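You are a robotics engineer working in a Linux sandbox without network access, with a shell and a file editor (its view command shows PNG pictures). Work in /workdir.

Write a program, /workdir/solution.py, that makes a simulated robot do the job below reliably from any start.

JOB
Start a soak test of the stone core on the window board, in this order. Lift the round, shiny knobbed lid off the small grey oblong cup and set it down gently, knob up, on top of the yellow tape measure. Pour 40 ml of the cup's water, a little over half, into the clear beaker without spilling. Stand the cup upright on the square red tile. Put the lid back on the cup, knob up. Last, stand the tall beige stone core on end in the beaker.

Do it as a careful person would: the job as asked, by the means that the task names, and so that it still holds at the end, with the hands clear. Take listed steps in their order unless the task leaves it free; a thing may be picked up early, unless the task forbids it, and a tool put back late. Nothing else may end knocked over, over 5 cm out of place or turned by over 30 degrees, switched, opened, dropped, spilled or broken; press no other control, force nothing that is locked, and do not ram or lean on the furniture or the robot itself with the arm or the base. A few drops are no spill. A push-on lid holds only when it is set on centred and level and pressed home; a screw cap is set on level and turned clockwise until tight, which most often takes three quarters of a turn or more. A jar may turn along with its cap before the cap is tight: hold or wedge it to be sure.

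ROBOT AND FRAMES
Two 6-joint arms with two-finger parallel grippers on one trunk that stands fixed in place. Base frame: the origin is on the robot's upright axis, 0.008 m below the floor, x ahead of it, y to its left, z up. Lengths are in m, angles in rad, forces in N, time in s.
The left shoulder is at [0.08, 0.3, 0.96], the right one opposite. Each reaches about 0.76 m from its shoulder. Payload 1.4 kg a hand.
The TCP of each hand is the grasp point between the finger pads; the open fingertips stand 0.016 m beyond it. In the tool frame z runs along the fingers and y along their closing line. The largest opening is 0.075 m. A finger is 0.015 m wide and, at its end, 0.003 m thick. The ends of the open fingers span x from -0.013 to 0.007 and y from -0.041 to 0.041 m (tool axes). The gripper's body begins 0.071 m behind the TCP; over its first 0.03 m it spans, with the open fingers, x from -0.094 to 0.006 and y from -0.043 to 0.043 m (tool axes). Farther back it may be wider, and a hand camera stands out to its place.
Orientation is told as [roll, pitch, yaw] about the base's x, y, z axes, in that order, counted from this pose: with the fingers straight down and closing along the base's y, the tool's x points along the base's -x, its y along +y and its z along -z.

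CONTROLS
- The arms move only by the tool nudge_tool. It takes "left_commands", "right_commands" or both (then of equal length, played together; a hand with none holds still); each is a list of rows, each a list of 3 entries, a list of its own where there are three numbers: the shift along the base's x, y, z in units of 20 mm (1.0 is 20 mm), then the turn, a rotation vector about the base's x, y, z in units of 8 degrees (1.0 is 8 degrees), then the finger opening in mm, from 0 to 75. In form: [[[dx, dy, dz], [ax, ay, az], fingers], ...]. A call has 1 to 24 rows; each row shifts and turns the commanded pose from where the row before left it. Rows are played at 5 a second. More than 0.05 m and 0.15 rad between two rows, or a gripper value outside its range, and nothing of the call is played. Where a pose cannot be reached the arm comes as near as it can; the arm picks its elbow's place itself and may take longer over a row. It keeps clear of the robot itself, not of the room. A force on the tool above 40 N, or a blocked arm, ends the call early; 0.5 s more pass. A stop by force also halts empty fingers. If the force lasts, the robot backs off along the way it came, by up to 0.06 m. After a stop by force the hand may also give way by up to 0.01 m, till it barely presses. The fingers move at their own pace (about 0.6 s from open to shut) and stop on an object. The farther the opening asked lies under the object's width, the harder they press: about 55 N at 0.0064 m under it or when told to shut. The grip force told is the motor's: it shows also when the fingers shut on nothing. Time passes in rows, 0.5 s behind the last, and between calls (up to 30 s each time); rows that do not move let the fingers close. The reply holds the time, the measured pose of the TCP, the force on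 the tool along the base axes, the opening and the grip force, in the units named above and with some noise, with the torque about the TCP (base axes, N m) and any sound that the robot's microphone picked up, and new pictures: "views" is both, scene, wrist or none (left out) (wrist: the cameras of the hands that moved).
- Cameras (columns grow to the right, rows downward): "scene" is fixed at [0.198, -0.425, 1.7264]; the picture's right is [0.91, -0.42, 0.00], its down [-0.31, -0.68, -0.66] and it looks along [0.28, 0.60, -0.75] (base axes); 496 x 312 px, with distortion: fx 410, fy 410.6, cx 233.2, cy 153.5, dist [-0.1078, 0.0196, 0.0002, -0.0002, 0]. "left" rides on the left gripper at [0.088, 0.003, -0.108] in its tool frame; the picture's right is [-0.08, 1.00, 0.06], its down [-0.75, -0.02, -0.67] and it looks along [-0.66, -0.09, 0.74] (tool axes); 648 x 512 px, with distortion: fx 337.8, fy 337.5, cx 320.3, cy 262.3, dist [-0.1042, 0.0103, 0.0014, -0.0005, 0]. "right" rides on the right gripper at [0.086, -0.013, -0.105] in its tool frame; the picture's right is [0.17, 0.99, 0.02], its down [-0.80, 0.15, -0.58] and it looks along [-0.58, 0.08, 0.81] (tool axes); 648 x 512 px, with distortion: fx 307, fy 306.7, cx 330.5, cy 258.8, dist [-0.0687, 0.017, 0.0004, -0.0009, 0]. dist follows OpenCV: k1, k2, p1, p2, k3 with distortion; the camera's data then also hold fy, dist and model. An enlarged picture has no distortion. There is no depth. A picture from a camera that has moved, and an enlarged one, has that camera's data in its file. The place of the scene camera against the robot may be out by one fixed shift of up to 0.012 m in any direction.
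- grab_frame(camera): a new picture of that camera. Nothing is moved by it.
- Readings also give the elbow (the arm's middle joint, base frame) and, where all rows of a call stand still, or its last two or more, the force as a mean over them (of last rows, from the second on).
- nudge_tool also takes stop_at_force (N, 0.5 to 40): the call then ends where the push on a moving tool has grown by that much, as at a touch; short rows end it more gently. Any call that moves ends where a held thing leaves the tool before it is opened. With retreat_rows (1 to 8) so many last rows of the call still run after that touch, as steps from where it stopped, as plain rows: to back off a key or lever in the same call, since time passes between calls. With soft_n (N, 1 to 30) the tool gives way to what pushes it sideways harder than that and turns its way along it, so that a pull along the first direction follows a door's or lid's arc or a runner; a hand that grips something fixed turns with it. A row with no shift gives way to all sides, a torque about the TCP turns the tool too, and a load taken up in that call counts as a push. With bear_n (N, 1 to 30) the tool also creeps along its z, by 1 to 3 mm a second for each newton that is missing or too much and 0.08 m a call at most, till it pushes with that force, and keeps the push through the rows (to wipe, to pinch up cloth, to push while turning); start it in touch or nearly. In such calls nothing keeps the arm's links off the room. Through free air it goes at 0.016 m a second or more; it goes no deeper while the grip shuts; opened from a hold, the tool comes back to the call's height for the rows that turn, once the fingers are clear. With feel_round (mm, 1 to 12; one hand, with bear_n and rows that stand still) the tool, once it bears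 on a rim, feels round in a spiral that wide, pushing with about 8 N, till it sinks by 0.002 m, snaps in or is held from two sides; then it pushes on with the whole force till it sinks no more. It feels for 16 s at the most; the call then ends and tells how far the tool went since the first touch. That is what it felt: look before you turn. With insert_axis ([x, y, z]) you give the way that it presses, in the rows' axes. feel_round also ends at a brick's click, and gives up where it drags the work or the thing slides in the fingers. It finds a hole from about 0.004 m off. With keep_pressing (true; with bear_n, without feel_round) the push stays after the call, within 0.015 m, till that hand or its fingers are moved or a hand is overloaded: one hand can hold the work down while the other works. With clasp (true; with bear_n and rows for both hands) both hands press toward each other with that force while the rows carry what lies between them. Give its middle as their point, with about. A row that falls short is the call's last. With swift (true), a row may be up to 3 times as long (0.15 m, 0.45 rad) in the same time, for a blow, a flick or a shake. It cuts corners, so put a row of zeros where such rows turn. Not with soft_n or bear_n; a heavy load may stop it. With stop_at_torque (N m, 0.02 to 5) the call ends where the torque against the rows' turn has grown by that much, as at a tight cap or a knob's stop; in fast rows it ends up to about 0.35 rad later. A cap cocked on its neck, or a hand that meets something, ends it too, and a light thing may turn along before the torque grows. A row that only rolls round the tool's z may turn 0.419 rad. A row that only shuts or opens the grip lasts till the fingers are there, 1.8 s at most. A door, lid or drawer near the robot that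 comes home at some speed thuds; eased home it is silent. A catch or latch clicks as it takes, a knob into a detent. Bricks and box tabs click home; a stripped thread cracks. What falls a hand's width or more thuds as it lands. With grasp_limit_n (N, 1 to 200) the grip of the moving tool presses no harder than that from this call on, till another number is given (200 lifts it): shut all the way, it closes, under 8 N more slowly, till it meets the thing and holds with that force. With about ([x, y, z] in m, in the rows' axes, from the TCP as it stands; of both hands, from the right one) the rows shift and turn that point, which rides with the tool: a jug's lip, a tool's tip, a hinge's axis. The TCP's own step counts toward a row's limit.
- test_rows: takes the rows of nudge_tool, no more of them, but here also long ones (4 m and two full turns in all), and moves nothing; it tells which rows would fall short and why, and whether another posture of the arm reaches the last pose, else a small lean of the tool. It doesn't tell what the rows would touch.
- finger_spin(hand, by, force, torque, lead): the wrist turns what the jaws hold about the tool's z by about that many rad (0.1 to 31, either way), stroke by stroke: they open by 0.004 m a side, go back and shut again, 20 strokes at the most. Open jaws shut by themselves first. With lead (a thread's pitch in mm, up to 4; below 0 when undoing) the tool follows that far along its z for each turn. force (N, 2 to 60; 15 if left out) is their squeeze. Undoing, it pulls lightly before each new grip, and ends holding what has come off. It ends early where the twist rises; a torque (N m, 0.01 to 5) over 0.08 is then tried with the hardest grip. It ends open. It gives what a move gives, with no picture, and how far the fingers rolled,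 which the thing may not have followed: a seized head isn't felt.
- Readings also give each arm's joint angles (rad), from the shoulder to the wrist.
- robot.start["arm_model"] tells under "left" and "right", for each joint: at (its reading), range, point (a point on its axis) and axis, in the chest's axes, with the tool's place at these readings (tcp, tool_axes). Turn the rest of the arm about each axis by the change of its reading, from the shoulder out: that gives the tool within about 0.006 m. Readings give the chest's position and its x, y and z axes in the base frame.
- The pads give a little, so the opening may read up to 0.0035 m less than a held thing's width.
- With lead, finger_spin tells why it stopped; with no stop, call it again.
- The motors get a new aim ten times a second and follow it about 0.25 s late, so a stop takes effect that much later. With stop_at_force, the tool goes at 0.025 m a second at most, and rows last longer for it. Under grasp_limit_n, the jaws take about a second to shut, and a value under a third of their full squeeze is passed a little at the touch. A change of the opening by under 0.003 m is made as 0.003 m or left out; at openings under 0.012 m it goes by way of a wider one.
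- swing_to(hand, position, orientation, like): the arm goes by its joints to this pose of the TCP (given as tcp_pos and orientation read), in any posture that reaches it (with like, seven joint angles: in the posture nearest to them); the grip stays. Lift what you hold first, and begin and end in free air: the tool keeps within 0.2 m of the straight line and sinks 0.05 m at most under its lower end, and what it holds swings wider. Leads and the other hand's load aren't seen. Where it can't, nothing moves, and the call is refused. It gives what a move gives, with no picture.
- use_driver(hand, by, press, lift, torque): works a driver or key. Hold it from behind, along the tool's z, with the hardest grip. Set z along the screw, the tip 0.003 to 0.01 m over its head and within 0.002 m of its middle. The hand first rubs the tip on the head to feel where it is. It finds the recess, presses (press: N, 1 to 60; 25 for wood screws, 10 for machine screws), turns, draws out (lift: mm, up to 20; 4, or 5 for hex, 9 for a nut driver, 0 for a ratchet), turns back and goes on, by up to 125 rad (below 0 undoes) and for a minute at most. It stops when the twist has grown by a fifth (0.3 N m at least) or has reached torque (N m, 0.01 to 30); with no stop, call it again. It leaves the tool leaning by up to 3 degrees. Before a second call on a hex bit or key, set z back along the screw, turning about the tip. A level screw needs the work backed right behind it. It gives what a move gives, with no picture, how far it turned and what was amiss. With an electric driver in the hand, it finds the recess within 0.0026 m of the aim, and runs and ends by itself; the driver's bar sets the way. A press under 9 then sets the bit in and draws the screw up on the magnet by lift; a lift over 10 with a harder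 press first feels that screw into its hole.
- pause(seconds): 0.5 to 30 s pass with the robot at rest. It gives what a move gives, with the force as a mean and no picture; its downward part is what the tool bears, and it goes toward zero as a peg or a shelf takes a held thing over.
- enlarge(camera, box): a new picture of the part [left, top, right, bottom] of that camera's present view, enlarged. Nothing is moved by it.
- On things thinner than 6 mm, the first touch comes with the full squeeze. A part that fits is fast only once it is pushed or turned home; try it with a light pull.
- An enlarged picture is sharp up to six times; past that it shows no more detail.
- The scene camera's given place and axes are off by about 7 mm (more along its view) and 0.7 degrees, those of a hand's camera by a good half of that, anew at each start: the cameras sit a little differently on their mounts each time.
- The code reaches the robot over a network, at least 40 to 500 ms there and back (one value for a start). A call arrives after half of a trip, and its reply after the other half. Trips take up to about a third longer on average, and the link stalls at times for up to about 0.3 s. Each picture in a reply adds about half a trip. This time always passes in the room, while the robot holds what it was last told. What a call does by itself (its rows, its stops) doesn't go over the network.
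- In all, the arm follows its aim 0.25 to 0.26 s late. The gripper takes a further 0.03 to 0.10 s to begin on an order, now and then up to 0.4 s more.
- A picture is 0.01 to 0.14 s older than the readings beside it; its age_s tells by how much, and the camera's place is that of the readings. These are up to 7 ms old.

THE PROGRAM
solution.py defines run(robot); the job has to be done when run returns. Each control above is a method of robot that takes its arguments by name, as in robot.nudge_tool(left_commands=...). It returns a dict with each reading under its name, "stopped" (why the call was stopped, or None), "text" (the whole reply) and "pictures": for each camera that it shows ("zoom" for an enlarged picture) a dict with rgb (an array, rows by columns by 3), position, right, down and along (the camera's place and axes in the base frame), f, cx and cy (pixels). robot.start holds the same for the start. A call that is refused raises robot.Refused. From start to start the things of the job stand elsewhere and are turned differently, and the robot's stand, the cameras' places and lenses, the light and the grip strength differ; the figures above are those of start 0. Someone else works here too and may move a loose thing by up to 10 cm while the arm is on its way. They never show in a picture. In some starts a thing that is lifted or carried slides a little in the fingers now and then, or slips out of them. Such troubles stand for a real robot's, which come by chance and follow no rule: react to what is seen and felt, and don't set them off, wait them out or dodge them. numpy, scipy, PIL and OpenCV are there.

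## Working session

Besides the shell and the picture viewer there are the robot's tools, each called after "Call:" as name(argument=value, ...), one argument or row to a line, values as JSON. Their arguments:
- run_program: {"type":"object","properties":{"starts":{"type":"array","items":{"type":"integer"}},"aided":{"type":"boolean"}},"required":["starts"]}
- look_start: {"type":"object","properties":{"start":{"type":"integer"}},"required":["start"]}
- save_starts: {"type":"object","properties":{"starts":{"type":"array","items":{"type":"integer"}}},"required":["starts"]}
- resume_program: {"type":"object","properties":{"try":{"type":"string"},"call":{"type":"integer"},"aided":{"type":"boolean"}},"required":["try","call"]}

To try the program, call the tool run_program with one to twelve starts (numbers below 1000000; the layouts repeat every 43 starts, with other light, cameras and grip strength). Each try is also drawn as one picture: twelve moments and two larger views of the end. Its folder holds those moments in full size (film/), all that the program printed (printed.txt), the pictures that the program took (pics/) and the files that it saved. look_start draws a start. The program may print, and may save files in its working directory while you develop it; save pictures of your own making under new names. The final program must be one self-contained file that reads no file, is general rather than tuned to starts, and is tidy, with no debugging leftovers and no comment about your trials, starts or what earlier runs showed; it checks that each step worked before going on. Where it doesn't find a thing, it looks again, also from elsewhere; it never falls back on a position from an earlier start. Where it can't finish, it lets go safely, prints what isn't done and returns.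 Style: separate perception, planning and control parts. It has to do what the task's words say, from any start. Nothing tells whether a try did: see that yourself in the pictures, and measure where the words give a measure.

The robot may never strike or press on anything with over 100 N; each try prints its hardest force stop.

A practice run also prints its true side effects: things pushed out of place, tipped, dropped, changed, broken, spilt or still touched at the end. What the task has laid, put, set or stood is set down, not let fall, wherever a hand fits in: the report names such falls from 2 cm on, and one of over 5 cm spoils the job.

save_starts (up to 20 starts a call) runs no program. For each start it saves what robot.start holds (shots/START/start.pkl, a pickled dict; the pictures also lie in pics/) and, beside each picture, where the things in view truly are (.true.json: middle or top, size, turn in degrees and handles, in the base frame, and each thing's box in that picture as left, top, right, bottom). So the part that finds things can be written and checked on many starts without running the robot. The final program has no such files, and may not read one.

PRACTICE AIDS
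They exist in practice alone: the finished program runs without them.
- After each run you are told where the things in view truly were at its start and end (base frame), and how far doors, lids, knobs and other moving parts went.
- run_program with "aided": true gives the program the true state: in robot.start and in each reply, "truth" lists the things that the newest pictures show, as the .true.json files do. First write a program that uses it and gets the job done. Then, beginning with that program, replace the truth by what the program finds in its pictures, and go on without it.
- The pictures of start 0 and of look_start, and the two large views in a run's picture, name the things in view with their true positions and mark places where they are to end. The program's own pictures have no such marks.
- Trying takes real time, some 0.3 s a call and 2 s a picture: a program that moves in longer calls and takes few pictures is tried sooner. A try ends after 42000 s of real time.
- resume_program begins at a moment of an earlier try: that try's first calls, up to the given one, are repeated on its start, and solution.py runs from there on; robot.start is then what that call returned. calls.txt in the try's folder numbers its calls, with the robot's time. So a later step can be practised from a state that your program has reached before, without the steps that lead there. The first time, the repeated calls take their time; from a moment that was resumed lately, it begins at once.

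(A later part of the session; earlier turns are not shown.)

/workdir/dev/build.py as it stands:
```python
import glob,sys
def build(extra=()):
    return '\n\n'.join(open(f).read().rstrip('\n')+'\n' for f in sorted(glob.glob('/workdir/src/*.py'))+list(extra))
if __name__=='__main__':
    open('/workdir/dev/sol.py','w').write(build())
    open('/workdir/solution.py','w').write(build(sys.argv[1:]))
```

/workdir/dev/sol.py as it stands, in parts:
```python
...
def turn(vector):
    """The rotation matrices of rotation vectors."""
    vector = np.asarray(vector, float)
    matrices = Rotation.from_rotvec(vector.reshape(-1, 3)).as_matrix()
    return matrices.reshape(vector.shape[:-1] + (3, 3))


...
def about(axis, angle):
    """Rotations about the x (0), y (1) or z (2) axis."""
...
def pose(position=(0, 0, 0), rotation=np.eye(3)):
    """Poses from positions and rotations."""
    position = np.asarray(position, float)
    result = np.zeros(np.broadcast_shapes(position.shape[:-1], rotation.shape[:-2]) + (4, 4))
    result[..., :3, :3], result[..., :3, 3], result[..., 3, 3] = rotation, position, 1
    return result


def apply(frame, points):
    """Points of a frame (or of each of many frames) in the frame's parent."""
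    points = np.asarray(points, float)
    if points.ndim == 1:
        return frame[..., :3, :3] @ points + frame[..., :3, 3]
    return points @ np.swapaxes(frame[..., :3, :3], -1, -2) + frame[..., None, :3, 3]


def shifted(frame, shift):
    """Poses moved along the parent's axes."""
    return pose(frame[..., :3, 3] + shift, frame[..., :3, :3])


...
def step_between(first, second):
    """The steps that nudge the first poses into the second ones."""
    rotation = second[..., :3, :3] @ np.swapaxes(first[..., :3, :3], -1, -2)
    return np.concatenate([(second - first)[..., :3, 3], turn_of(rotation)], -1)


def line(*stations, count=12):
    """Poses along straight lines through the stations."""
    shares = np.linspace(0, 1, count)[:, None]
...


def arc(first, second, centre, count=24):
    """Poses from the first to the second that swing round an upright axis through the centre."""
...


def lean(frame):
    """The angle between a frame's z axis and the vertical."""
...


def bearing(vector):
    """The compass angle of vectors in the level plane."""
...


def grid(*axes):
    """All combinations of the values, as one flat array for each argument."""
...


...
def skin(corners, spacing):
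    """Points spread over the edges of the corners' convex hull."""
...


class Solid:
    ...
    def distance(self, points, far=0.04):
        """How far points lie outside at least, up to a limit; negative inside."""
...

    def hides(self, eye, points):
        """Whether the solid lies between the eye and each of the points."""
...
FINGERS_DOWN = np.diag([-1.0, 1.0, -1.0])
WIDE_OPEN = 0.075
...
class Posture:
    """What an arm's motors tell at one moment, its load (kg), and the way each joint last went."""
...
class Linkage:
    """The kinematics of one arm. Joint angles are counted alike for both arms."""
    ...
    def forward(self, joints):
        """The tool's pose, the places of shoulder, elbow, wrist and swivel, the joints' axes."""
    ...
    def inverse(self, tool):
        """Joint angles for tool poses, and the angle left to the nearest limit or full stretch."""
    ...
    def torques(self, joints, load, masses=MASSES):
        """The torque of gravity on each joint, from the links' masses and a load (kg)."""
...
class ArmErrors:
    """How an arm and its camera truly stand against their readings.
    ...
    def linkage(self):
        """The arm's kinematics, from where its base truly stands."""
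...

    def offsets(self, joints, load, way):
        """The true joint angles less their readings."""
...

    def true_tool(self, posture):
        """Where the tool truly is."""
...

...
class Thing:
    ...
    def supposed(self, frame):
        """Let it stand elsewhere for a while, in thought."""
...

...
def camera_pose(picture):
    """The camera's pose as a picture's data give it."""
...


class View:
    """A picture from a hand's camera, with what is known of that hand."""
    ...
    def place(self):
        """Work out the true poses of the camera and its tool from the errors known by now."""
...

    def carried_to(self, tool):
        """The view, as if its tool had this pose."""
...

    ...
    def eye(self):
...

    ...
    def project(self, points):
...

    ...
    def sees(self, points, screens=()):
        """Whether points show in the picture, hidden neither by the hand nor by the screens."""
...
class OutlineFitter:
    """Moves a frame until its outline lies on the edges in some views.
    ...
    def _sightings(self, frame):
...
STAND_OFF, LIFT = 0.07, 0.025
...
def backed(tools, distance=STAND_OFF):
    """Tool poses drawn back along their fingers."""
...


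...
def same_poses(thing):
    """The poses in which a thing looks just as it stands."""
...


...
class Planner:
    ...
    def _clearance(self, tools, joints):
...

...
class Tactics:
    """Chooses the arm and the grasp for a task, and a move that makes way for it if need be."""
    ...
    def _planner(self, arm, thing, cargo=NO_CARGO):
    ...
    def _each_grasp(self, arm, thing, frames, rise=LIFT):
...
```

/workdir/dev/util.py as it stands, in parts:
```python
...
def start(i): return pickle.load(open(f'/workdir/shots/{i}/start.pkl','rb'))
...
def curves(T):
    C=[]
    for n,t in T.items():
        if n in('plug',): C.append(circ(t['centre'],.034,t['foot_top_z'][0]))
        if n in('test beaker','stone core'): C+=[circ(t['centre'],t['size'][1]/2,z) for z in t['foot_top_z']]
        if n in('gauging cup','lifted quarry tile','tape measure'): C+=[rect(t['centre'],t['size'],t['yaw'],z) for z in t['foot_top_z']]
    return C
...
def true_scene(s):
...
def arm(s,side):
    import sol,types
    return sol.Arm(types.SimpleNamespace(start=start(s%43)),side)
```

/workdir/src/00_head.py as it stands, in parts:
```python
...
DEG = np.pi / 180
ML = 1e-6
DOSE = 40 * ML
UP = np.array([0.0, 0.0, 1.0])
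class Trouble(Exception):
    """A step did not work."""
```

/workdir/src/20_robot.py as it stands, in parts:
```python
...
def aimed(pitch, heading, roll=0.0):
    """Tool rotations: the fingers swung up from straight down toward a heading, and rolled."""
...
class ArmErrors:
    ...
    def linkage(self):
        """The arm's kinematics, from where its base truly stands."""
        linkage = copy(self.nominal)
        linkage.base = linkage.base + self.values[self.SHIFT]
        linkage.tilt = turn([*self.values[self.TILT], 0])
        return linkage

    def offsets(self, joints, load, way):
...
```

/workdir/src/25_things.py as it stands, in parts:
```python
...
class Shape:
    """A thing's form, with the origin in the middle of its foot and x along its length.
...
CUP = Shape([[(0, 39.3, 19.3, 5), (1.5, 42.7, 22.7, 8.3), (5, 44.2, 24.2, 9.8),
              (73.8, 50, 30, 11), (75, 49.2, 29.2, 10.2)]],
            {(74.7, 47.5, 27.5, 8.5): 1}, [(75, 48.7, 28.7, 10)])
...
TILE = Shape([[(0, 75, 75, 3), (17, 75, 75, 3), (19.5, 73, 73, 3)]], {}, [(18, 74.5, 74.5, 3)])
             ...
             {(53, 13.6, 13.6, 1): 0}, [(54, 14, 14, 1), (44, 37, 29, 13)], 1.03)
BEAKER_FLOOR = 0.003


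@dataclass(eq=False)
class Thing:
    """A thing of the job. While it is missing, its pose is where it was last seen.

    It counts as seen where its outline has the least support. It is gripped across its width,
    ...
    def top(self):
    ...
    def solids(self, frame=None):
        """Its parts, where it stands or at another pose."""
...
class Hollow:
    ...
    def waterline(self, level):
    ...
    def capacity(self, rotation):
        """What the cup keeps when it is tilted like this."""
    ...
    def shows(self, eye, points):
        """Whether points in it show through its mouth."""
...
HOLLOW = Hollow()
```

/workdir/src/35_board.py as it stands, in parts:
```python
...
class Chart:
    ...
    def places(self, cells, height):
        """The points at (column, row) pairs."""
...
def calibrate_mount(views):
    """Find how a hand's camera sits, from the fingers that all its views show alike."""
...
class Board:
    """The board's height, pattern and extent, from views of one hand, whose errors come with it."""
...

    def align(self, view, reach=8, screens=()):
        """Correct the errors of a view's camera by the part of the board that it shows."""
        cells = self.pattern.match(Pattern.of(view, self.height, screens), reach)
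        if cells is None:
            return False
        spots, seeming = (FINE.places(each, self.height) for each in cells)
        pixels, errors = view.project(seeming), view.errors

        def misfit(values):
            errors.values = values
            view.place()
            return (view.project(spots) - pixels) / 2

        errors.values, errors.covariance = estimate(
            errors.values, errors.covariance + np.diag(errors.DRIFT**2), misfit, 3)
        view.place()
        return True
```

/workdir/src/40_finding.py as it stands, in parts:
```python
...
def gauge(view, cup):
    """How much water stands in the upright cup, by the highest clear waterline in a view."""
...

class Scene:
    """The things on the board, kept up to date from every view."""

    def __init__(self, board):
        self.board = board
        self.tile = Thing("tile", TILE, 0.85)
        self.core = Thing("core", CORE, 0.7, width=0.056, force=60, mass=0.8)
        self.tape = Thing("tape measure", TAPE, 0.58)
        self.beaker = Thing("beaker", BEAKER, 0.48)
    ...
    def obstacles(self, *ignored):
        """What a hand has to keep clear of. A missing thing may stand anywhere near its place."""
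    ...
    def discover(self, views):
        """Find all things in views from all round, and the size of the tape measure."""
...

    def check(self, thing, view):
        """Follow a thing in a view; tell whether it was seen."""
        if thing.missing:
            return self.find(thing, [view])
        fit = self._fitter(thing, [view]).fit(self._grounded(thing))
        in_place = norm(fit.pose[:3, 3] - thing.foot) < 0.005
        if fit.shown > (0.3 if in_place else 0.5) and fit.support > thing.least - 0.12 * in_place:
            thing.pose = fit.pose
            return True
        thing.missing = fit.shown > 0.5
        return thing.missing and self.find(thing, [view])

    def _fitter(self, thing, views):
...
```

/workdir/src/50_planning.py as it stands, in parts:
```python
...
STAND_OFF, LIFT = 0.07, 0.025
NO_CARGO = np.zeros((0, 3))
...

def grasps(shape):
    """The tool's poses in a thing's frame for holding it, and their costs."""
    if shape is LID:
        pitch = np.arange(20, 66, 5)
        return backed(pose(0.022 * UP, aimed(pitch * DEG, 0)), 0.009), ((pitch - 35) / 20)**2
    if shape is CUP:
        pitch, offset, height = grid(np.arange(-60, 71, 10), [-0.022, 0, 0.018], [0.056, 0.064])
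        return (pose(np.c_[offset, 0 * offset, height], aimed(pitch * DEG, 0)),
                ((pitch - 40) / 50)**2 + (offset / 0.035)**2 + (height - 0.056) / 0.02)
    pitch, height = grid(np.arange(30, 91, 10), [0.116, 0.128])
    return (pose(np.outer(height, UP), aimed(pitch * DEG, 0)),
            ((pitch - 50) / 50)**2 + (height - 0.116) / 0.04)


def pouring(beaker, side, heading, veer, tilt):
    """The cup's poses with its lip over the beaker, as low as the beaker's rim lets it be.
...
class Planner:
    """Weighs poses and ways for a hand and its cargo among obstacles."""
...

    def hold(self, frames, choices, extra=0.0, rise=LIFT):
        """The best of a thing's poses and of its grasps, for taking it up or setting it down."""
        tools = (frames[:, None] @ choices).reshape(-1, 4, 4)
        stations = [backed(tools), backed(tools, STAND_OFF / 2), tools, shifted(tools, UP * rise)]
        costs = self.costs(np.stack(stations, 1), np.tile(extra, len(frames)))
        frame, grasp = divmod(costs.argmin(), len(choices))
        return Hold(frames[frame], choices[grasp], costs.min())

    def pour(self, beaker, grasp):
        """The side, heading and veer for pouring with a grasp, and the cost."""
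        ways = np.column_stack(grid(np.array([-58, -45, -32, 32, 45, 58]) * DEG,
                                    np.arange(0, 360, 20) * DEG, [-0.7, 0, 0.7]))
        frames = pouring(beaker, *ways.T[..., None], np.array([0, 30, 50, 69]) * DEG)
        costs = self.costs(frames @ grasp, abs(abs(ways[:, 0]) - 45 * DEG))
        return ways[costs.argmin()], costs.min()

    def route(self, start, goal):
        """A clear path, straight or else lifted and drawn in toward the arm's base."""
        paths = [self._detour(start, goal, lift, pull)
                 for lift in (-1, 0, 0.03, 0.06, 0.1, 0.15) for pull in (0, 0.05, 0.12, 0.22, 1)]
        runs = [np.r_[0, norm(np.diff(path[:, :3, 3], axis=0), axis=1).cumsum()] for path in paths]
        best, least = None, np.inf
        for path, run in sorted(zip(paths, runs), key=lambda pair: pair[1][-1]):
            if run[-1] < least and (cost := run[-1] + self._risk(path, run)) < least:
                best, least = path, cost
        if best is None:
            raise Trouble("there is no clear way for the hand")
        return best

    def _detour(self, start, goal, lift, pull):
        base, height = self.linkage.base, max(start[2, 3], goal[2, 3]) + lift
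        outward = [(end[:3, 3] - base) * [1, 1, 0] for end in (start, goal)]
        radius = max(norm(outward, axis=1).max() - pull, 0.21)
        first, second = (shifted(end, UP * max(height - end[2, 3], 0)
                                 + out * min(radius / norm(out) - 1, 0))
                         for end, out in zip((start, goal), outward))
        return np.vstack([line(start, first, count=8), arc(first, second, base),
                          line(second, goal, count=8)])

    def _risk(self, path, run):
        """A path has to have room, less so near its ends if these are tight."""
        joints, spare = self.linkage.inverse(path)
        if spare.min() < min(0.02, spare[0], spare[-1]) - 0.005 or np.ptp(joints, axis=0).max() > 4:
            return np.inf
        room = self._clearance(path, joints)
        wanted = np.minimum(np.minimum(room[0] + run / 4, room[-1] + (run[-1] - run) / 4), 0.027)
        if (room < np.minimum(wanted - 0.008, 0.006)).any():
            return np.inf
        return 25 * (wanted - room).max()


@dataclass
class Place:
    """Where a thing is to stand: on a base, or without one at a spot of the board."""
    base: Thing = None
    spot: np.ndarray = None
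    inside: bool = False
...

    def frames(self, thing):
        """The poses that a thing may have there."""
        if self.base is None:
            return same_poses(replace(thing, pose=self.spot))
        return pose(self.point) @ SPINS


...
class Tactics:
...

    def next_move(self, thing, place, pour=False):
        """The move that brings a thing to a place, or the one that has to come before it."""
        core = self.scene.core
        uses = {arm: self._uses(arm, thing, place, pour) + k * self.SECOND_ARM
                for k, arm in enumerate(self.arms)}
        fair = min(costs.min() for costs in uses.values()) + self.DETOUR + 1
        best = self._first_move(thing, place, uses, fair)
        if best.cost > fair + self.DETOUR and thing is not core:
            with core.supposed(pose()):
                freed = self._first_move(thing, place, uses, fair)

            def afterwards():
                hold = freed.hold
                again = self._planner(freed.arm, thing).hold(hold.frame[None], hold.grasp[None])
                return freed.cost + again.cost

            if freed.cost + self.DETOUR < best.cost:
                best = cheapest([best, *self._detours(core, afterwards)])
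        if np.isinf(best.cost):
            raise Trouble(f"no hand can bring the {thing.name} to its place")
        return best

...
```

```bash
cd /workdir && cat > tmp/p5.py <<'E'
import sys,time; sys.path.insert(0,'/workdir/dev')
from util import *; from sol import *
np.set_printoptions(precision=2,suppress=True,linewidth=200)
s=int(sys.argv[1]); S=true_scene(s); S.lid.pose=pose(S.tape.top); A=[arm(s,'left'),arm(s,'right')]; T=Tactics(S,A)
print([min(h.cost for h in T._each_grasp(a,S.core,same_poses(S.core))) for a in A])
with S.core.supposed(pose()):
    for a in A:
        H=sorted(T._each_grasp(a,S.cup,same_poses(S.cup)),key=lambda h:h.cost)[:3]
        for h in H:
            t=h.frame@h.grasp; p=np.array([backed(t),t,shifted(t,LIFT*UP)]); P=T._planner(a,S.cup); j,sp=P.linkage.inverse(p); print(a.side,round(h.cost,1),round(np.arctan2(h.grasp[0,2],-h.grasp[2,2])/DEG),sp,j[1],np.int32(P._clearance(p,j).min(0)*1000))
E
python3 tmp/p5.py 3; python3 tmp/p5.py 23
```

```text
[np.float64(0.523419620062468), np.float64(0.2551571095187795)]
left 9.2 -50 [0.09 0.21 0.17] [-0.18  0.98  0.96  1.06  0.86 -1.77] [29  9 40 40 18 40 40 14 40 31 40 40 40]
left 9.9 -50 [0.07 0.2  0.16] [-0.18  0.97  0.94  1.09  0.86 -1.77] [37  9 40 40 18 40 40 17 40 31 40 40 40]
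left 10.3 -60 [0.13 0.25 0.22] [-0.16  0.97  1.04  0.94  1.04 -1.78] [18  9 40 40 18 40 40 17 40 32 40 40 40]
right inf -60 [-3.07 -2.47 -2.49] [ 0.81  1.49  0.24  2.33  0.6  -0.4 ] [ 10   9  40  40 -12  15  10  -1  40  32  40  40  40]
right inf -60 [-3.08 -2.47 -2.5 ] [ 0.81  1.48  0.24  2.34  0.6  -0.4 ] [18  9 40 40 -6 17 11  3 40 32 40 40 40]
right inf -60 [-3.29 -2.66 -2.69] [ 0.83  1.49  0.24  2.34  0.58 -0.39] [10  6 40 40 -6 17 17  1 40 30 40 40 40]
[np.float64(11.510531859456162), np.float64(0.21136137977790345)]
left inf -60 [-2.29 -1.78 -1.81] [-0.76  1.5   0.24  2.27 -0.7   0.5 ] [10 40 -2 40 40 40 40 40 40 40 40 40 40]
left inf -60 [-2.3  -1.79 -1.82] [-0.76  1.49  0.24  2.28 -0.7   0.5 ] [18 40 -2 40 40 40 40 40 40 40 40 40 40]
left inf -60 [-2.47 -1.95 -1.97] [-0.78  1.5   0.24  2.28 -0.68  0.48] [ 10  40 -23  40  40  40  40  40  40  40  40  40  40]
right 9.5 50 [0.07 0.11 0.03] [ 0.42  0.98  0.76  0.94 -0.77 -0.95] [40 40  9 40 40 40 40 40 40 40 40 40 40]
right 9.6 60 [0.24 0.25 0.21] [ 0.38  0.88  1.04  0.63 -0.93 -0.88] [19 40  5 40 40 40 40 40 40 40 40 40 40]
right 9.7 60 [0.22 0.24 0.19] [ 0.38  0.88  1.02  0.66 -0.93 -0.88] [27 40  5 40 40 40 40 40 40 40 40 40 40]
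```

```bash
cd /workdir && python3 - <<'E'
p='src/50_planning.py'; s=open(p).read()
a=s.index('        pitch, offset, height = grid('); b=s.index('    pitch, height = grid(np.arange(30')
s=s[:a]+'''        square = grid(np.arange(10, 71, 10), 0, [-0.022, 0, 0.018], [0.056, 0.064])
        askew = grid([40, 50, 60], [-7, 7], [-0.022, 0], 0.06)
        pitch, skew, offset, height = np.hstack([square, askew])
        return (pose(np.c_[offset, 0 * offset, height], aimed(pitch * DEG, skew * DEG)),
                ((pitch - 40) / 50)**2 + (skew / 4)**2 + (offset / 0.035)**2 + 50 * (height - 0.056))
'''+s[b:]
open(p,'w').write(s)
p='src/20_robot.py'; s=open(p).read()
s=s.replace('''        linkage.tilt = turn([*self.values[self.TILT], 0])
''','''        linkage.tilt = turn([*self.values[self.TILT], 0])
        linkage.limits = np.clip(linkage.limits + self.values[self.OFFSETS], *linkage.limits)
''')
open(p,'w').write(s)
E
python3 dev/build.py dev/ex6.py; (OMP_NUM_THREADS=1 python3 tmp/p3.py 0 > tmp/o1 &  OMP_NUM_THREADS=1 python3 tmp/p3.py 1 > tmp/o2; wait); sort -n tmp/o1 tmp/o2 | cut -d'|' -f1,2 | grep -E '^(0|3|4|13|14|23|26|29|32) '; python3 tmp/p5.py 3 | head -4; python3 -c "
import sys; sys.path.insert(0,'dev')
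from util import *; print(arm(0,'left').linkage.limits)"
```

```text
0 L 35° 3.2 (0s) | L 30° 4.8 (1s) 
3 L 35° 3.3 (0s) | L 50° 6.9 (1s) 
4 L 30° 3.1 (0s) | L 40° 7.0 (1s) 
13 L 45° 3.7 (0s) | L>core 50° 4.7 L 40° 3.1 (2s) 
14 L 30° 3.2 (0s) | L 50° 5.0 (1s) 
23 L 40° 3.6 (0s) | R>cup 50° 14.2 L 50° 2.3 (2s) 
26 L 35° 3.2 (0s) | L 30° 4.1 (1s) 
29 R 45° 4.9 (0s) | L 70° 7.3 (1s) 
32 L 40° 3.4 (0s) | L 40° 7.6 (1s) 
[np.float64(0.523419620062468), np.float64(0.2551571095187795)]
left 4.8 50 [0.11 0.2  0.14] [-0.25  0.83  0.95  1.    0.81  1.09] [40 27 40 40 22 40 40 24 40 40 40 40 40]
left 4.9 60 [0.23 0.3  0.26] [-0.21  0.77  1.14  0.78  0.98  1.05] [23 26 40 40 23 40 40 24 40 34 40 40 40]
left 5.0 50 [0.1  0.21 0.14] [-0.21  0.83  0.95  1.04  0.83  1.15] [40 23 40 40 34 40 40 33 40 40 40 40 40]
[[-3.01942    -1.53589     0.03491    -1.53589    -1.53589367 -2.05949   ]
 [ 2.58309     2.05949     3.05433     1.53589     1.53588633  2.05949   ]]
```

```bash
cd /workdir && python3 - <<'E'
p='src/50_planning.py'; s=open(p).read()
a=s.index('    def route('); b=s.index('\n\n@dataclass\nclass Place')
s=s[:a]+'''    def route(self, start, goal):
        """A clear path: direct, or lifted, drawn in and turned into line with the arm."""
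        paths = np.array([self._detour(start, goal, *how) for how in product(
            (-1, 0, 0.03, 0.06, 0.1, 0.15), (0, 0.05, 0.12, 0.22, 1), (0, 0.7))])
        runs = norm(np.diff(paths[..., :3, 3], axis=1, prepend=paths[:, :1, :3, 3]), axis=2).cumsum(1)
        joints, spares = self.linkage.inverse(paths)
        efforts = runs[:, -1] + 0.05 * abs(np.diff(joints, axis=1)).sum((1, 2))
        efforts[spares.min(1) < min(0.02, *spares[0, [0, -1]]) - 0.01] = np.inf
        best, least = None, np.inf
        for k in np.argsort(efforts):
            if efforts[k] >= least:
                break
            cost = efforts[k] + self._risk(self._clearance(paths[k], joints[k]), runs[k, :, None])
            if cost < least:
                best, least = paths[k], cost
        if best is None:
            raise Trouble("there is no clear way for the hand")
        return best

    def _detour(self, start, goal, lift, pull, ease):
        base, height = self.linkage.base, max(start[2, 3], goal[2, 3]) + lift
        outward = [(end[:3, 3] - base) * [1, 1, 0] for end in (start, goal)]
        radius = max(norm(outward, axis=1).max() - pull, 0.21)
        first, second = (
            pose(end[:3, 3] + UP * max(height - end[2, 3], 0) + out * min(radius / norm(out) - 1, 0),
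                 about(2, ease * np.arcsin(end[:3, 1] @ out / norm(out))) @ end[:3, :3])
            for end, out in zip((start, goal), outward))
        return np.vstack([line(start, first, count=8), arc(first, second, base),
                          line(second, goal, count=8)])

    @staticmethod
    def _risk(room, run):
        """A path has to have room, less so near its ends if these are tight."""
        wanted = np.minimum(np.minimum(room[0] + run / 5, room[-1] + (run[-1] - run) / 5), 0.027)
        if (room < np.minimum(np.minimum(room[0], room[-1]) - 0.004, 0.005)).any():
            return np.inf
        return ((wanted - room).max(0)**2).sum() / 0.02**2

    def outlook(self, tools, shown, near):
        """Of poses that show these shares of something, a good one close to a pose."""
        away = step_between(near, tools)
        extra = (8 * norm(away[:, :3], axis=1) + norm(away[:, 3:], axis=1)
                 + np.where(shown > 0.55, 4 * (1 - shown), np.inf))
        costs = self.costs(tools[:, None], extra / 3)
        if np.isinf(costs.min()):
            raise Trouble("there is no place to look from")
        return tools[costs.argmin()]


def viewpoints(arm, target, level):
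    """Tool poses with a target before the camera; with level, the hand keeps its tilt."""
    headings = bearing(target - arm.errors.linkage.base) + np.arange(-45, 46, 15) * DEG
    if level:
        rotation = arm.aim[:3, :3]
        rotations = about(2, headings + np.pi / 2 - bearing(rotation[:, 1])) @ rotation
    else:
        rotations = aimed(*grid(np.arange(10, 51, 8) * DEG, headings[1::2]))
    spots = grid([0.04, 0.01, -0.03], [-0.1, -0.05, 0, 0.05, 0.1], np.arange(0.03, 0.32, 0.04))
    return (pose(target, rotations)[:, None] @ pose(-np.column_stack(spots))).reshape(-1, 4, 4)
'''+s[b:]
s=s.replace('''        """A path has to have room''','''        """A path has to have room''')
open(p,'w').write(s)

p='src/40_finding.py'; s=open(p).read()
s=s.replace('''class Scene:''','''def seat(view, thing, grip):
    """A held thing's pose in the tool frame, from a view; as it was if the view doesn't tell."""
    freedoms = np.diag([0.004, 0.0005, 0.004, 0.01, 0.08, 0.01])
    freedoms[3:, :3] = np.cross(freedoms[3:, 3:], grip[:3, 3])
    fit = OutlineFitter(thing.shape.outline, [view.carried_to(np.eye(4))], freedoms).fit(grip)
    return fit.pose if fit.shown > 0.3 and fit.support > 0.4 else grip


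class Scene:''')
s=s.replace('''    def check(self, thing, view):''','''    def update(self, view, held=None):
        """Learn from a new view; gives the things that it showed."""
        self.board.align(view, self.screens())
        return [thing for thing in self.things if thing is not held and self.check(thing, view)]

    def check(self, thing, view):''')
open(p,'w').write(s)
p='src/35_board.py'; s=open(p).read()
s=s.replace("def align(self, view, reach=8, screens=()):","def align(self, view, screens, reach=10):")
open(p,'w').write(s)
E
cat > src/70_arm.py <<'E'
# ======================================================================================
# Control: one arm
# ======================================================================================

BRISK, STEADY, SLOW, GENTLE = 0.18, 0.12, 0.06, 0.02
ROW_TIME = 0.2


class Arm:
    """Moves a hand to true poses, in spite of its soft joints and their friction."""

    # How far each joint rests short of its command (rad), and sags under a load (rad per N m).
    LAG = np.array([0.004, 0.007, 0.008, 0.004, 0.006, 0.005])
    SOFTNESS = np.array([0, 0.004, 0.004, 0.01, 0.01, 0.01])
    LEVERS = np.array([0.2, 0.2, 0.2, 0.15, 0.15, 0.15])

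    def __init__(self, robot, side):
        self.robot, self.side = robot, side
        self.errors = ArmErrors(Linkage(robot.start, side))
        self.opening, self.load = WIDE_OPEN, 0.0
        self.way, self.trim = np.zeros(6), np.zeros(6)
        self._read(robot.start)
        self.command = self.aim = self.posture.tool
        self.mount = inv(self.posture.tool) @ camera_pose(robot.start["pictures"][side])
        self.view = View(robot.start["pictures"][side], self.errors, self.posture)

    @property
    def tool(self):
        """The tool's true pose."""
        return self.errors.true_tool(self.posture)

    def picture(self):
        """A new view from the hand's camera."""
        picture = self.robot.grab_frame(camera=self.side)["pictures"][self.side]
        self._note(camera_pose(picture) @ inv(self.mount), self.posture.opening)
        self.view = View(picture, self.errors, self.posture)
        return self.view

    def close_up(self, points):
        """An enlarged view of the part of the last picture that shows some points."""
        pixels = self.view.project(points)
        corners = np.clip([pixels.min(0) - 10, pixels.max(0) + 10], 0, self.view.lens.size - 1)
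        reply = self.robot.enlarge(camera=self.side, box=corners.astype(int).ravel().tolist())
        return View(reply["pictures"]["zoom"], self.errors, self.posture)

    def follow(self, path, speed):
        """Move along true tool poses, setting off and arriving softly."""
        path = np.r_[line(self.aim, path[0])[:-1], path]
        joints, steps = self._joints(path), step_between(path[:-1], path[1:])
        effort = np.max([norm(steps[:, :3], axis=1), 0.25 * norm(steps[:, 3:], axis=1),
                         (self.LEVERS * abs(np.diff(joints, axis=0))).max(1)], axis=0)
        run = np.r_[0, np.cumsum(effort + 1e-9)]
        rows = np.arange(int(np.ceil(run[-1] / speed / ROW_TIME)) + 2)
        pace = np.minimum(np.minimum(rows + 1, len(rows) - rows - 0.5), 3)
        marks = run[-1] * np.cumsum(pace) / pace.sum()
        self._play(np.column_stack([np.interp(marks, run, each) for each in joints.T]))

    def move(self, goal, speed=SLOW):
        """Move straight to a true tool pose."""
        self.follow(goal[None], speed)

    def settle(self, goal, tolerance, point=(0, 0, 0)):
        """Work a point of the tool to where it belongs at a pose close by."""
        if norm(self.tool[:3, 3] - self.aim[:3, 3]) > 0.02:
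            raise Trouble(f"something holds up the {self.side} hand")
        wanted = self._joints(goal)
        for _ in range(5):
            if norm(apply(self.tool, point) - apply(goal, point)) < tolerance:
                return
            miss = wanted - self._joints(self.tool)
            turning = (miss * self.way < 0) & (abs(miss) > 0.002)
            moved = wanted - self._joints(self.aim)
            self.trim = self.trim + np.where(turning, 0.3, 0.9) * (miss - moved)
            self.way, self.aim = np.where(turning, np.sign(miss), self.way), goal
            self._play([wanted])

    def set_fingers(self, opening, **options):
        """Open or shut the fingers, and wait for them."""
        self.opening = opening
        self._send(self.command[None], **options)

    def _joints(self, tools):
        return self.errors.linkage.inverse(tools)[0]

    def _read(self, reply):
        rotation = Rotation.from_euler("xyz", reply[self.side + "_orientation"]).as_matrix()
        self._note(pose(reply[self.side + "_tcp_pos"], rotation @ FINGERS_DOWN),
                   reply[self.side + "_opening"])

    def _note(self, tool, opening):
        joints = self.errors.nominal.inverse(tool)[0]
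        self.posture = Posture(tool, joints, opening, self.load, self.way)

    def _play(self, joints):
        """Go through true joint angles, one set to a row."""
        nominal, commands, last = self.errors.nominal, [], self._joints(self.aim)
        for angles in joints:
            self.way = np.clip(self.way + (angles - last) / 0.002, -1, 1)
            self.trim, last = self.trim * np.exp(-norm(angles - last) / 0.3), angles
            sag = self.SOFTNESS * nominal.torques(angles, self.load, np.zeros(4))
            commands.append(angles - self.errors.offsets(angles, self.load, self.way)
                            + self.LAG * self.way - sag + self.trim)
        self.aim = self.errors.linkage.forward(last)[0]
        self._send(nominal.forward(np.array(commands))[0])

    def _send(self, commands, **options):
        rows = []
        for step in step_between(np.r_[[self.command], commands[:-1]], commands):
            parts = 1 + int(max(norm(step[:3]) / 0.049, norm(step[3:]) / 0.147))
            rows += parts * [[(step[:3] / parts / 0.02).tolist(),
                              (step[3:] / parts / (8 * DEG)).tolist(), 1000 * self.opening]]
        self.command = commands[-1]
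        for first in range(0, len(rows), 24):
            reply = self.robot.nudge_tool(
                **{self.side + "_commands": rows[first:first + 24]}, **options)
            self._read(reply)
            if reply["stopped"]:
                self.command, self.aim, self.trim = self.posture.tool, self.tool, np.zeros(6)
                raise Trouble(f"the {self.side} arm stopped: {reply['stopped']}")
E
cat > src/75_hand.py <<'E'
# ======================================================================================
# Control: looking, taking, pouring and setting down
# ======================================================================================

class Hand(Arm):
    """An arm at work on the board. The grip is the held thing's pose in the tool frame."""

    def __init__(self, robot, side):
        super().__init__(robot, side)
        self.scene = self.held = self.grip = None

    def planner(self, laden=True):
        cargo = apply(self.grip, self.held.shape.skin) if self.held and laden else NO_CARGO
        return Planner(self, self.scene.obstacles(self.held), self.posture.opening, cargo)

    def go(self, goal):
        """Go to a pose round whatever is in the way."""
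        if norm(step_between(self.aim, goal)) > 1e-3:
            self.follow(self.planner().route(self.aim, goal), STEADY if self.held else BRISK)

    def look(self):
        """Take a picture and learn from it; gives the things that it showed."""
        view = self.picture()
        if self.held:
            self.check_grip()
            self.grip = seat(view, self.held, self.grip)
            self.held.pose = view.tool @ self.grip
        return self.scene.update(view, self.held)

    def check_grip(self):
        """Make sure that the fingers still have what they took."""
        thing = self.held
        if thing and self.posture.opening < 0.3 * thing.width:
            self.held, self.load, thing.missing = None, 0.0, True
            raise Trouble(f"the {thing.name} slipped out of the fingers")

    def face(self, thing, near, suits=None):
        """Go where the camera shows a thing, close to a pose; suits may rule out camera places."""
        tools = np.r_[[near], viewpoints(self, (thing.foot + thing.top) / 2, bool(self.held))]
        camera = self.view.carried_to(np.eye(4))
        cargo = self.held.solids(self.grip) if self.held else []
        points = apply(thing.pose, thing.shape.corners)
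        seen, eyes = camera.sees(apply(inv(tools), points), cargo), apply(tools, camera.eye)
        for solid in self.scene.screens(thing, self.held, self.scene.lid):
            seen &= ~solid.hides(eyes[:, None], np.broadcast_to(points + 0.003 * UP, (*seen.shape, 3)))
        shown = seen.mean(1) * (suits(eyes) if suits else 1)
        self.go(self.planner().outlook(tools, shown, near))

    def inspect(self, thing, near):
        """Make sure that a thing still stands where it is thought to."""
        before = thing.pose
        self.face(thing, near)
        if thing not in self.look():
            thing.missing = True
        self._expect(thing, before)

    @staticmethod
    def _expect(thing, before):
        if thing.missing or norm(thing.foot - before[:3, 3]) > 0.012:
            raise Trouble(f"the {thing.name} isn't where it was")

    def measure_water(self):
        """Look into the standing cup; gives the volume of its water."""
        cup, low = self.scene.cup, HOLLOW.waterline(0.008)

        def suits(eyes):
            shown = HOLLOW.shows(apply(inv(cup.pose), eyes)[:, None], low).mean(1)
            return np.minimum(shown / 0.35, 1)

        before = cup.pose
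        self.face(cup, self.aim, suits)
        self.look()
        self._expect(cup, before)
        return gauge(self.close_up(apply(cup.pose, cup.shape.corners)), cup)

    def take(self, thing, hold):
        """Grasp a thing and lift it a little."""
        def goal():
            return turned_like(thing, hold.frame) @ hold.grasp

        self.opening = thing.opening
        self.go(backed(goal()))
        if thing not in self.look():
            self.inspect(thing, self.aim)
            self.go(backed(goal()))
        self._expect(thing, hold.frame)
        self._expect_room(thing, goal())
        self.follow(line(backed(goal(), STAND_OFF - 0.015), shifted(goal(), 0.001 * UP)), SLOW)
        self.look()
        self._expect(thing, hold.frame)
        self.settle(goal(), 0.0025)
        self.set_fingers(0.0, grasp_limit_n=thing.force)
        if abs(self.posture.opening - thing.width) > 0.005:
            raise Trouble(f"the fingers missed the {thing.name}")
        self.grip = squared(inv(self.tool) @ turned_like(thing, hold.frame))
        self.held, self.load = thing, thing.mass
        self.move(shifted(self.aim, LIFT * UP))
        self.look()

    def _expect_room(self, thing, tool):
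        planner = Planner(self, self.scene.obstacles(thing), thing.opening)
        if not planner.allows(line(backed(tool), tool, count=4)):
            raise Trouble(f"there is no room for the hand at the {thing.name}")

    def put(self, place):
        """Set the held thing down softly, let go, and make sure that it stands there."""
        thing, base = self.held, place.base
        hold = self.planner(False).hold(place.frames(thing), inv(self.grip)[None], rise=place.rise)
        if np.isinf(hold.cost):
            raise OutOfReach(f"the hand can't bring the {thing.name} to its place")

        def goal(rise):
            return pose(place.point + rise * UP, hold.frame[:3, :3]) @ inv(self.grip)

        if base:
            self.inspect(base, goal(place.rise + 0.015))
        self.go(goal(place.rise))
        for rise in (0.105, 0.065, 0.008) if place.inside else (0.008,):
            before = base and base.pose
            self.move(goal(rise))
            self.look()
            if base:
                self._expect(base, before)
            self.settle(goal(rise), 0.0025, self.grip[:3, 3])
        self.move(goal(-0.001), GENTLE)
        self.let_go()
        self.inspect(thing, self.aim)
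        if not place.holds(thing):
            raise Trouble(f"the {thing.name} doesn't stand well in its place")

    def let_go(self):
        """Hand the weight over to what is underneath, open the fingers and draw them back."""
        if self.held:
            self.held.pose = self.tool @ self.grip
            opening, self.held, self.load = self.held.opening, None, 0.0
            self.move(self.aim)
        else:
            opening = WIDE_OPEN
        self.set_fingers(opening)
        self.move(backed(self.aim))

    def pour(self, volume, keep):
        """Tilt the cup, which has a volume in it, over the beaker till it keeps only so much."""
        beaker = self.scene.beaker
        way, cost = self.planner().pour(beaker, inv(self.grip))
        if np.isinf(cost):
            raise OutOfReach("the hand can't tilt the cup over the beaker")

        def tools(tilts):
            return pouring(beaker, *way, tilts) @ inv(self.grip)

        def tilt_for(capacity):
            return brentq(lambda tilt: HOLLOW.capacity(about(1, tilt) @ about(2, -way[0])) - capacity,
                          10 * DEG, 88 * DEG, xtol=1e-4)

        self.inspect(beaker, tools(0))
        self.go(tools(0))
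        before, tilt, last = beaker.pose, tilt_for(volume) - 9 * DEG, tilt_for(keep)
        done = [tools(np.linspace(0, tilt, 12))]
        try:
            self.follow(done[-1], STEADY)
            self.look()
            self._expect(beaker, before)
            self.settle(tools(tilt), 0.005)
            more = last - tilt - 3 * DEG
            for _ in range(5):
                done.append(tools(np.linspace(tilt, tilt + more, 6)))
                self.follow(done[-1], GENTLE)
                self.look()
                tilt += more
                more = last - tilt_for(HOLLOW.capacity(self.held.pose[:3, :3]))
                if more < 0.4 * DEG:
                    break
            self.robot.pause(seconds=1)
        finally:
            if self.held:
                self.follow(np.vstack(done)[::-1], STEADY)
E
cat > src/90_job.py <<'E'
# ======================================================================================
# The job
# ======================================================================================

def station(x, y, z, pitch, heading, roll=0):
    """A tool pose, with its angles in degrees."""
    return pose([x, y, z], aimed(pitch * DEG, heading * DEG, roll * DEG))


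# Where the hands rest, and the poses from which each first looks over the board.
RESTS = {"left": station(0.29, 0.3, 1.06, 18, 0), "right": station(0.2, -0.46, 1.0, 12, -46)}
TOURS = {
    "left": [station(0.30, 0.30, 1.08, 25, -5, -10), station(0.34, 0.18, 1.07, 30, -65, -60),
             station(0.39, 0.26, 1.17, 40, -5, -80), station(0.30, 0.20, 1.07, 30, 20, -30),
             station(0.25, 0.13, 1.14, 35, -25, -20), station(0.37, 0.09, 1.08, 40, 20, 70),
             station(0.30, 0.28, 1.07, 30, 40, 70), station(0.38, 0.04, 1.08, 30, -40, 80)],
    "right": [station(0.24, -0.14, 1.1, 28, 45), station(0.34, -0.02, 1.1, 30, 25, -40),
              station(0.33, 0.0, 1.15, 36, 60, 10), station(0.36, -0.08, 1.09, 30, 75, 60)]}


class Job:
    """The steps in their order. A step that goes wrong is taken up again from how things stand."""

    TRIES = 6

    def __init__(self, robot):
        self.left, self.right = self.hands = [Hand(robot, side) for side in ("left", "right")]
        self.hand, self.scene, self.full = self.left, None, None

    def run(self):
        steps = [(self.survey, "find the things"),
                 (self.lid_aside, "set the lid on the tape measure"),
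                 (self.dose, "pour 40 ml into the beaker and stand the cup on the tile"),
                 (self.lid_back, "put the lid back on the cup"),
                 (self.core_in, "stand the core in the beaker")]
        while steps and self.attempt(steps[0][0]):
            print("Done:", steps.pop(0)[1])
        self.withdraw()
        for _, words in steps:
            print("NOT done:", words)

    def attempt(self, step):
        for _ in range(self.TRIES):
            try:
                step()
                return True
            except Trouble as trouble:
                print("Trouble:", trouble)
                with suppress(Trouble):
                    self.hand.back_off()
        return False

    def survey(self):
        """Bring the hands up clear of the board, and look over it with the left one."""
        if self.left.aim[2, 3] < 1:
            self.right.follow(line(station(0.24, *self.right.aim[1:3, 3], 12, 0), RESTS["right"]), BRISK)
            self.left.move(RESTS["left"], BRISK)
        views = self.tour(self.left)
        self.scene = self.left.scene = Scene(Board(views, 0.85))
        self.left.aim = self.left.tool
        self.scene.discover(views)
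        for view in views[::3]:
            self.scene.board.align(view, self.scene.screens())
        self.search()

    def lid_aside(self):
        self.bring(self.scene.lid, Place(self.scene.tape))

    def dose(self):
        """Pour, stand the cup on the tile, and check by the water that is left in it."""
        self.bring(self.scene.cup, Place(self.scene.tile), pour=True)
        poured = self.full - self.hand.measure_water()
        print(f"Poured {poured / ML:.1f} ml of {self.full / ML:.1f} ml.")

    def lid_back(self):
        self.bring(self.scene.lid, Place(self.scene.cup))

    def core_in(self):
        self.bring(self.scene.core, Place(self.scene.beaker, inside=True))

    def bring(self, thing, place, pour=False):
        """Move a thing to its place, after any moves that have to make way for that."""
        self.search()
        for _ in range(4):
            if self.hand.held is not thing:
                if place.holds(thing) and not pour:
                    return
                move = Tactics(self.scene, self.hands).next_move(thing, place, pour)
                self.use(move.arm)
                if move.place is place and pour and self.full is None:
                    self.full = self.hand.measure_water()
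                self.hand.take(move.thing, move.hold)
                if move.place is not place:
                    self.hand.put(move.place)
                    continue
            if pour:
                self.hand.pour(self.full, self.full - DOSE)
            self.hand.put(place)
            return
        raise Trouble(f"the {thing.name} can't be got at")

    def use(self, hand):
        """Let the other hand rest, and get this one ready."""
        if hand is not self.hand:
            self.hand.go(RESTS[self.hand.side])
            self.hand = hand
        if hand.scene is None:
            views = self.tour(hand)
            screens = self.scene.screens()
            if not any(self.scene.board.align(view, screens, 55) for view in views):
                raise Trouble(f"the {hand.side} hand's camera doesn't show the board")
            for view in views:
                self.scene.board.align(view, screens, 20)
            hand.scene, hand.aim = self.scene, hand.tool

    @staticmethod
    def tour(hand):
        views = []
        for goal in TOURS[hand.side]:
            hand.follow(arc(hand.aim, goal, hand.errors.linkage.base), BRISK)
            views.append(hand.picture())
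        calibrate_mount(views)
        return views

    def search(self):
        """Look for missing things: at their last place, and then ever farther from it."""
        board = self.scene.board
        spots = apply(board.frame, np.column_stack(grid([0.08, 0.2], np.arange(0.2, 0.8, 0.13), 0)))
        for thing in self.scene.things:
            for point in [thing.foot, *spots[np.argsort(norm(spots - thing.foot, axis=1))]]:
                if thing.missing:
                    with suppress(Trouble):
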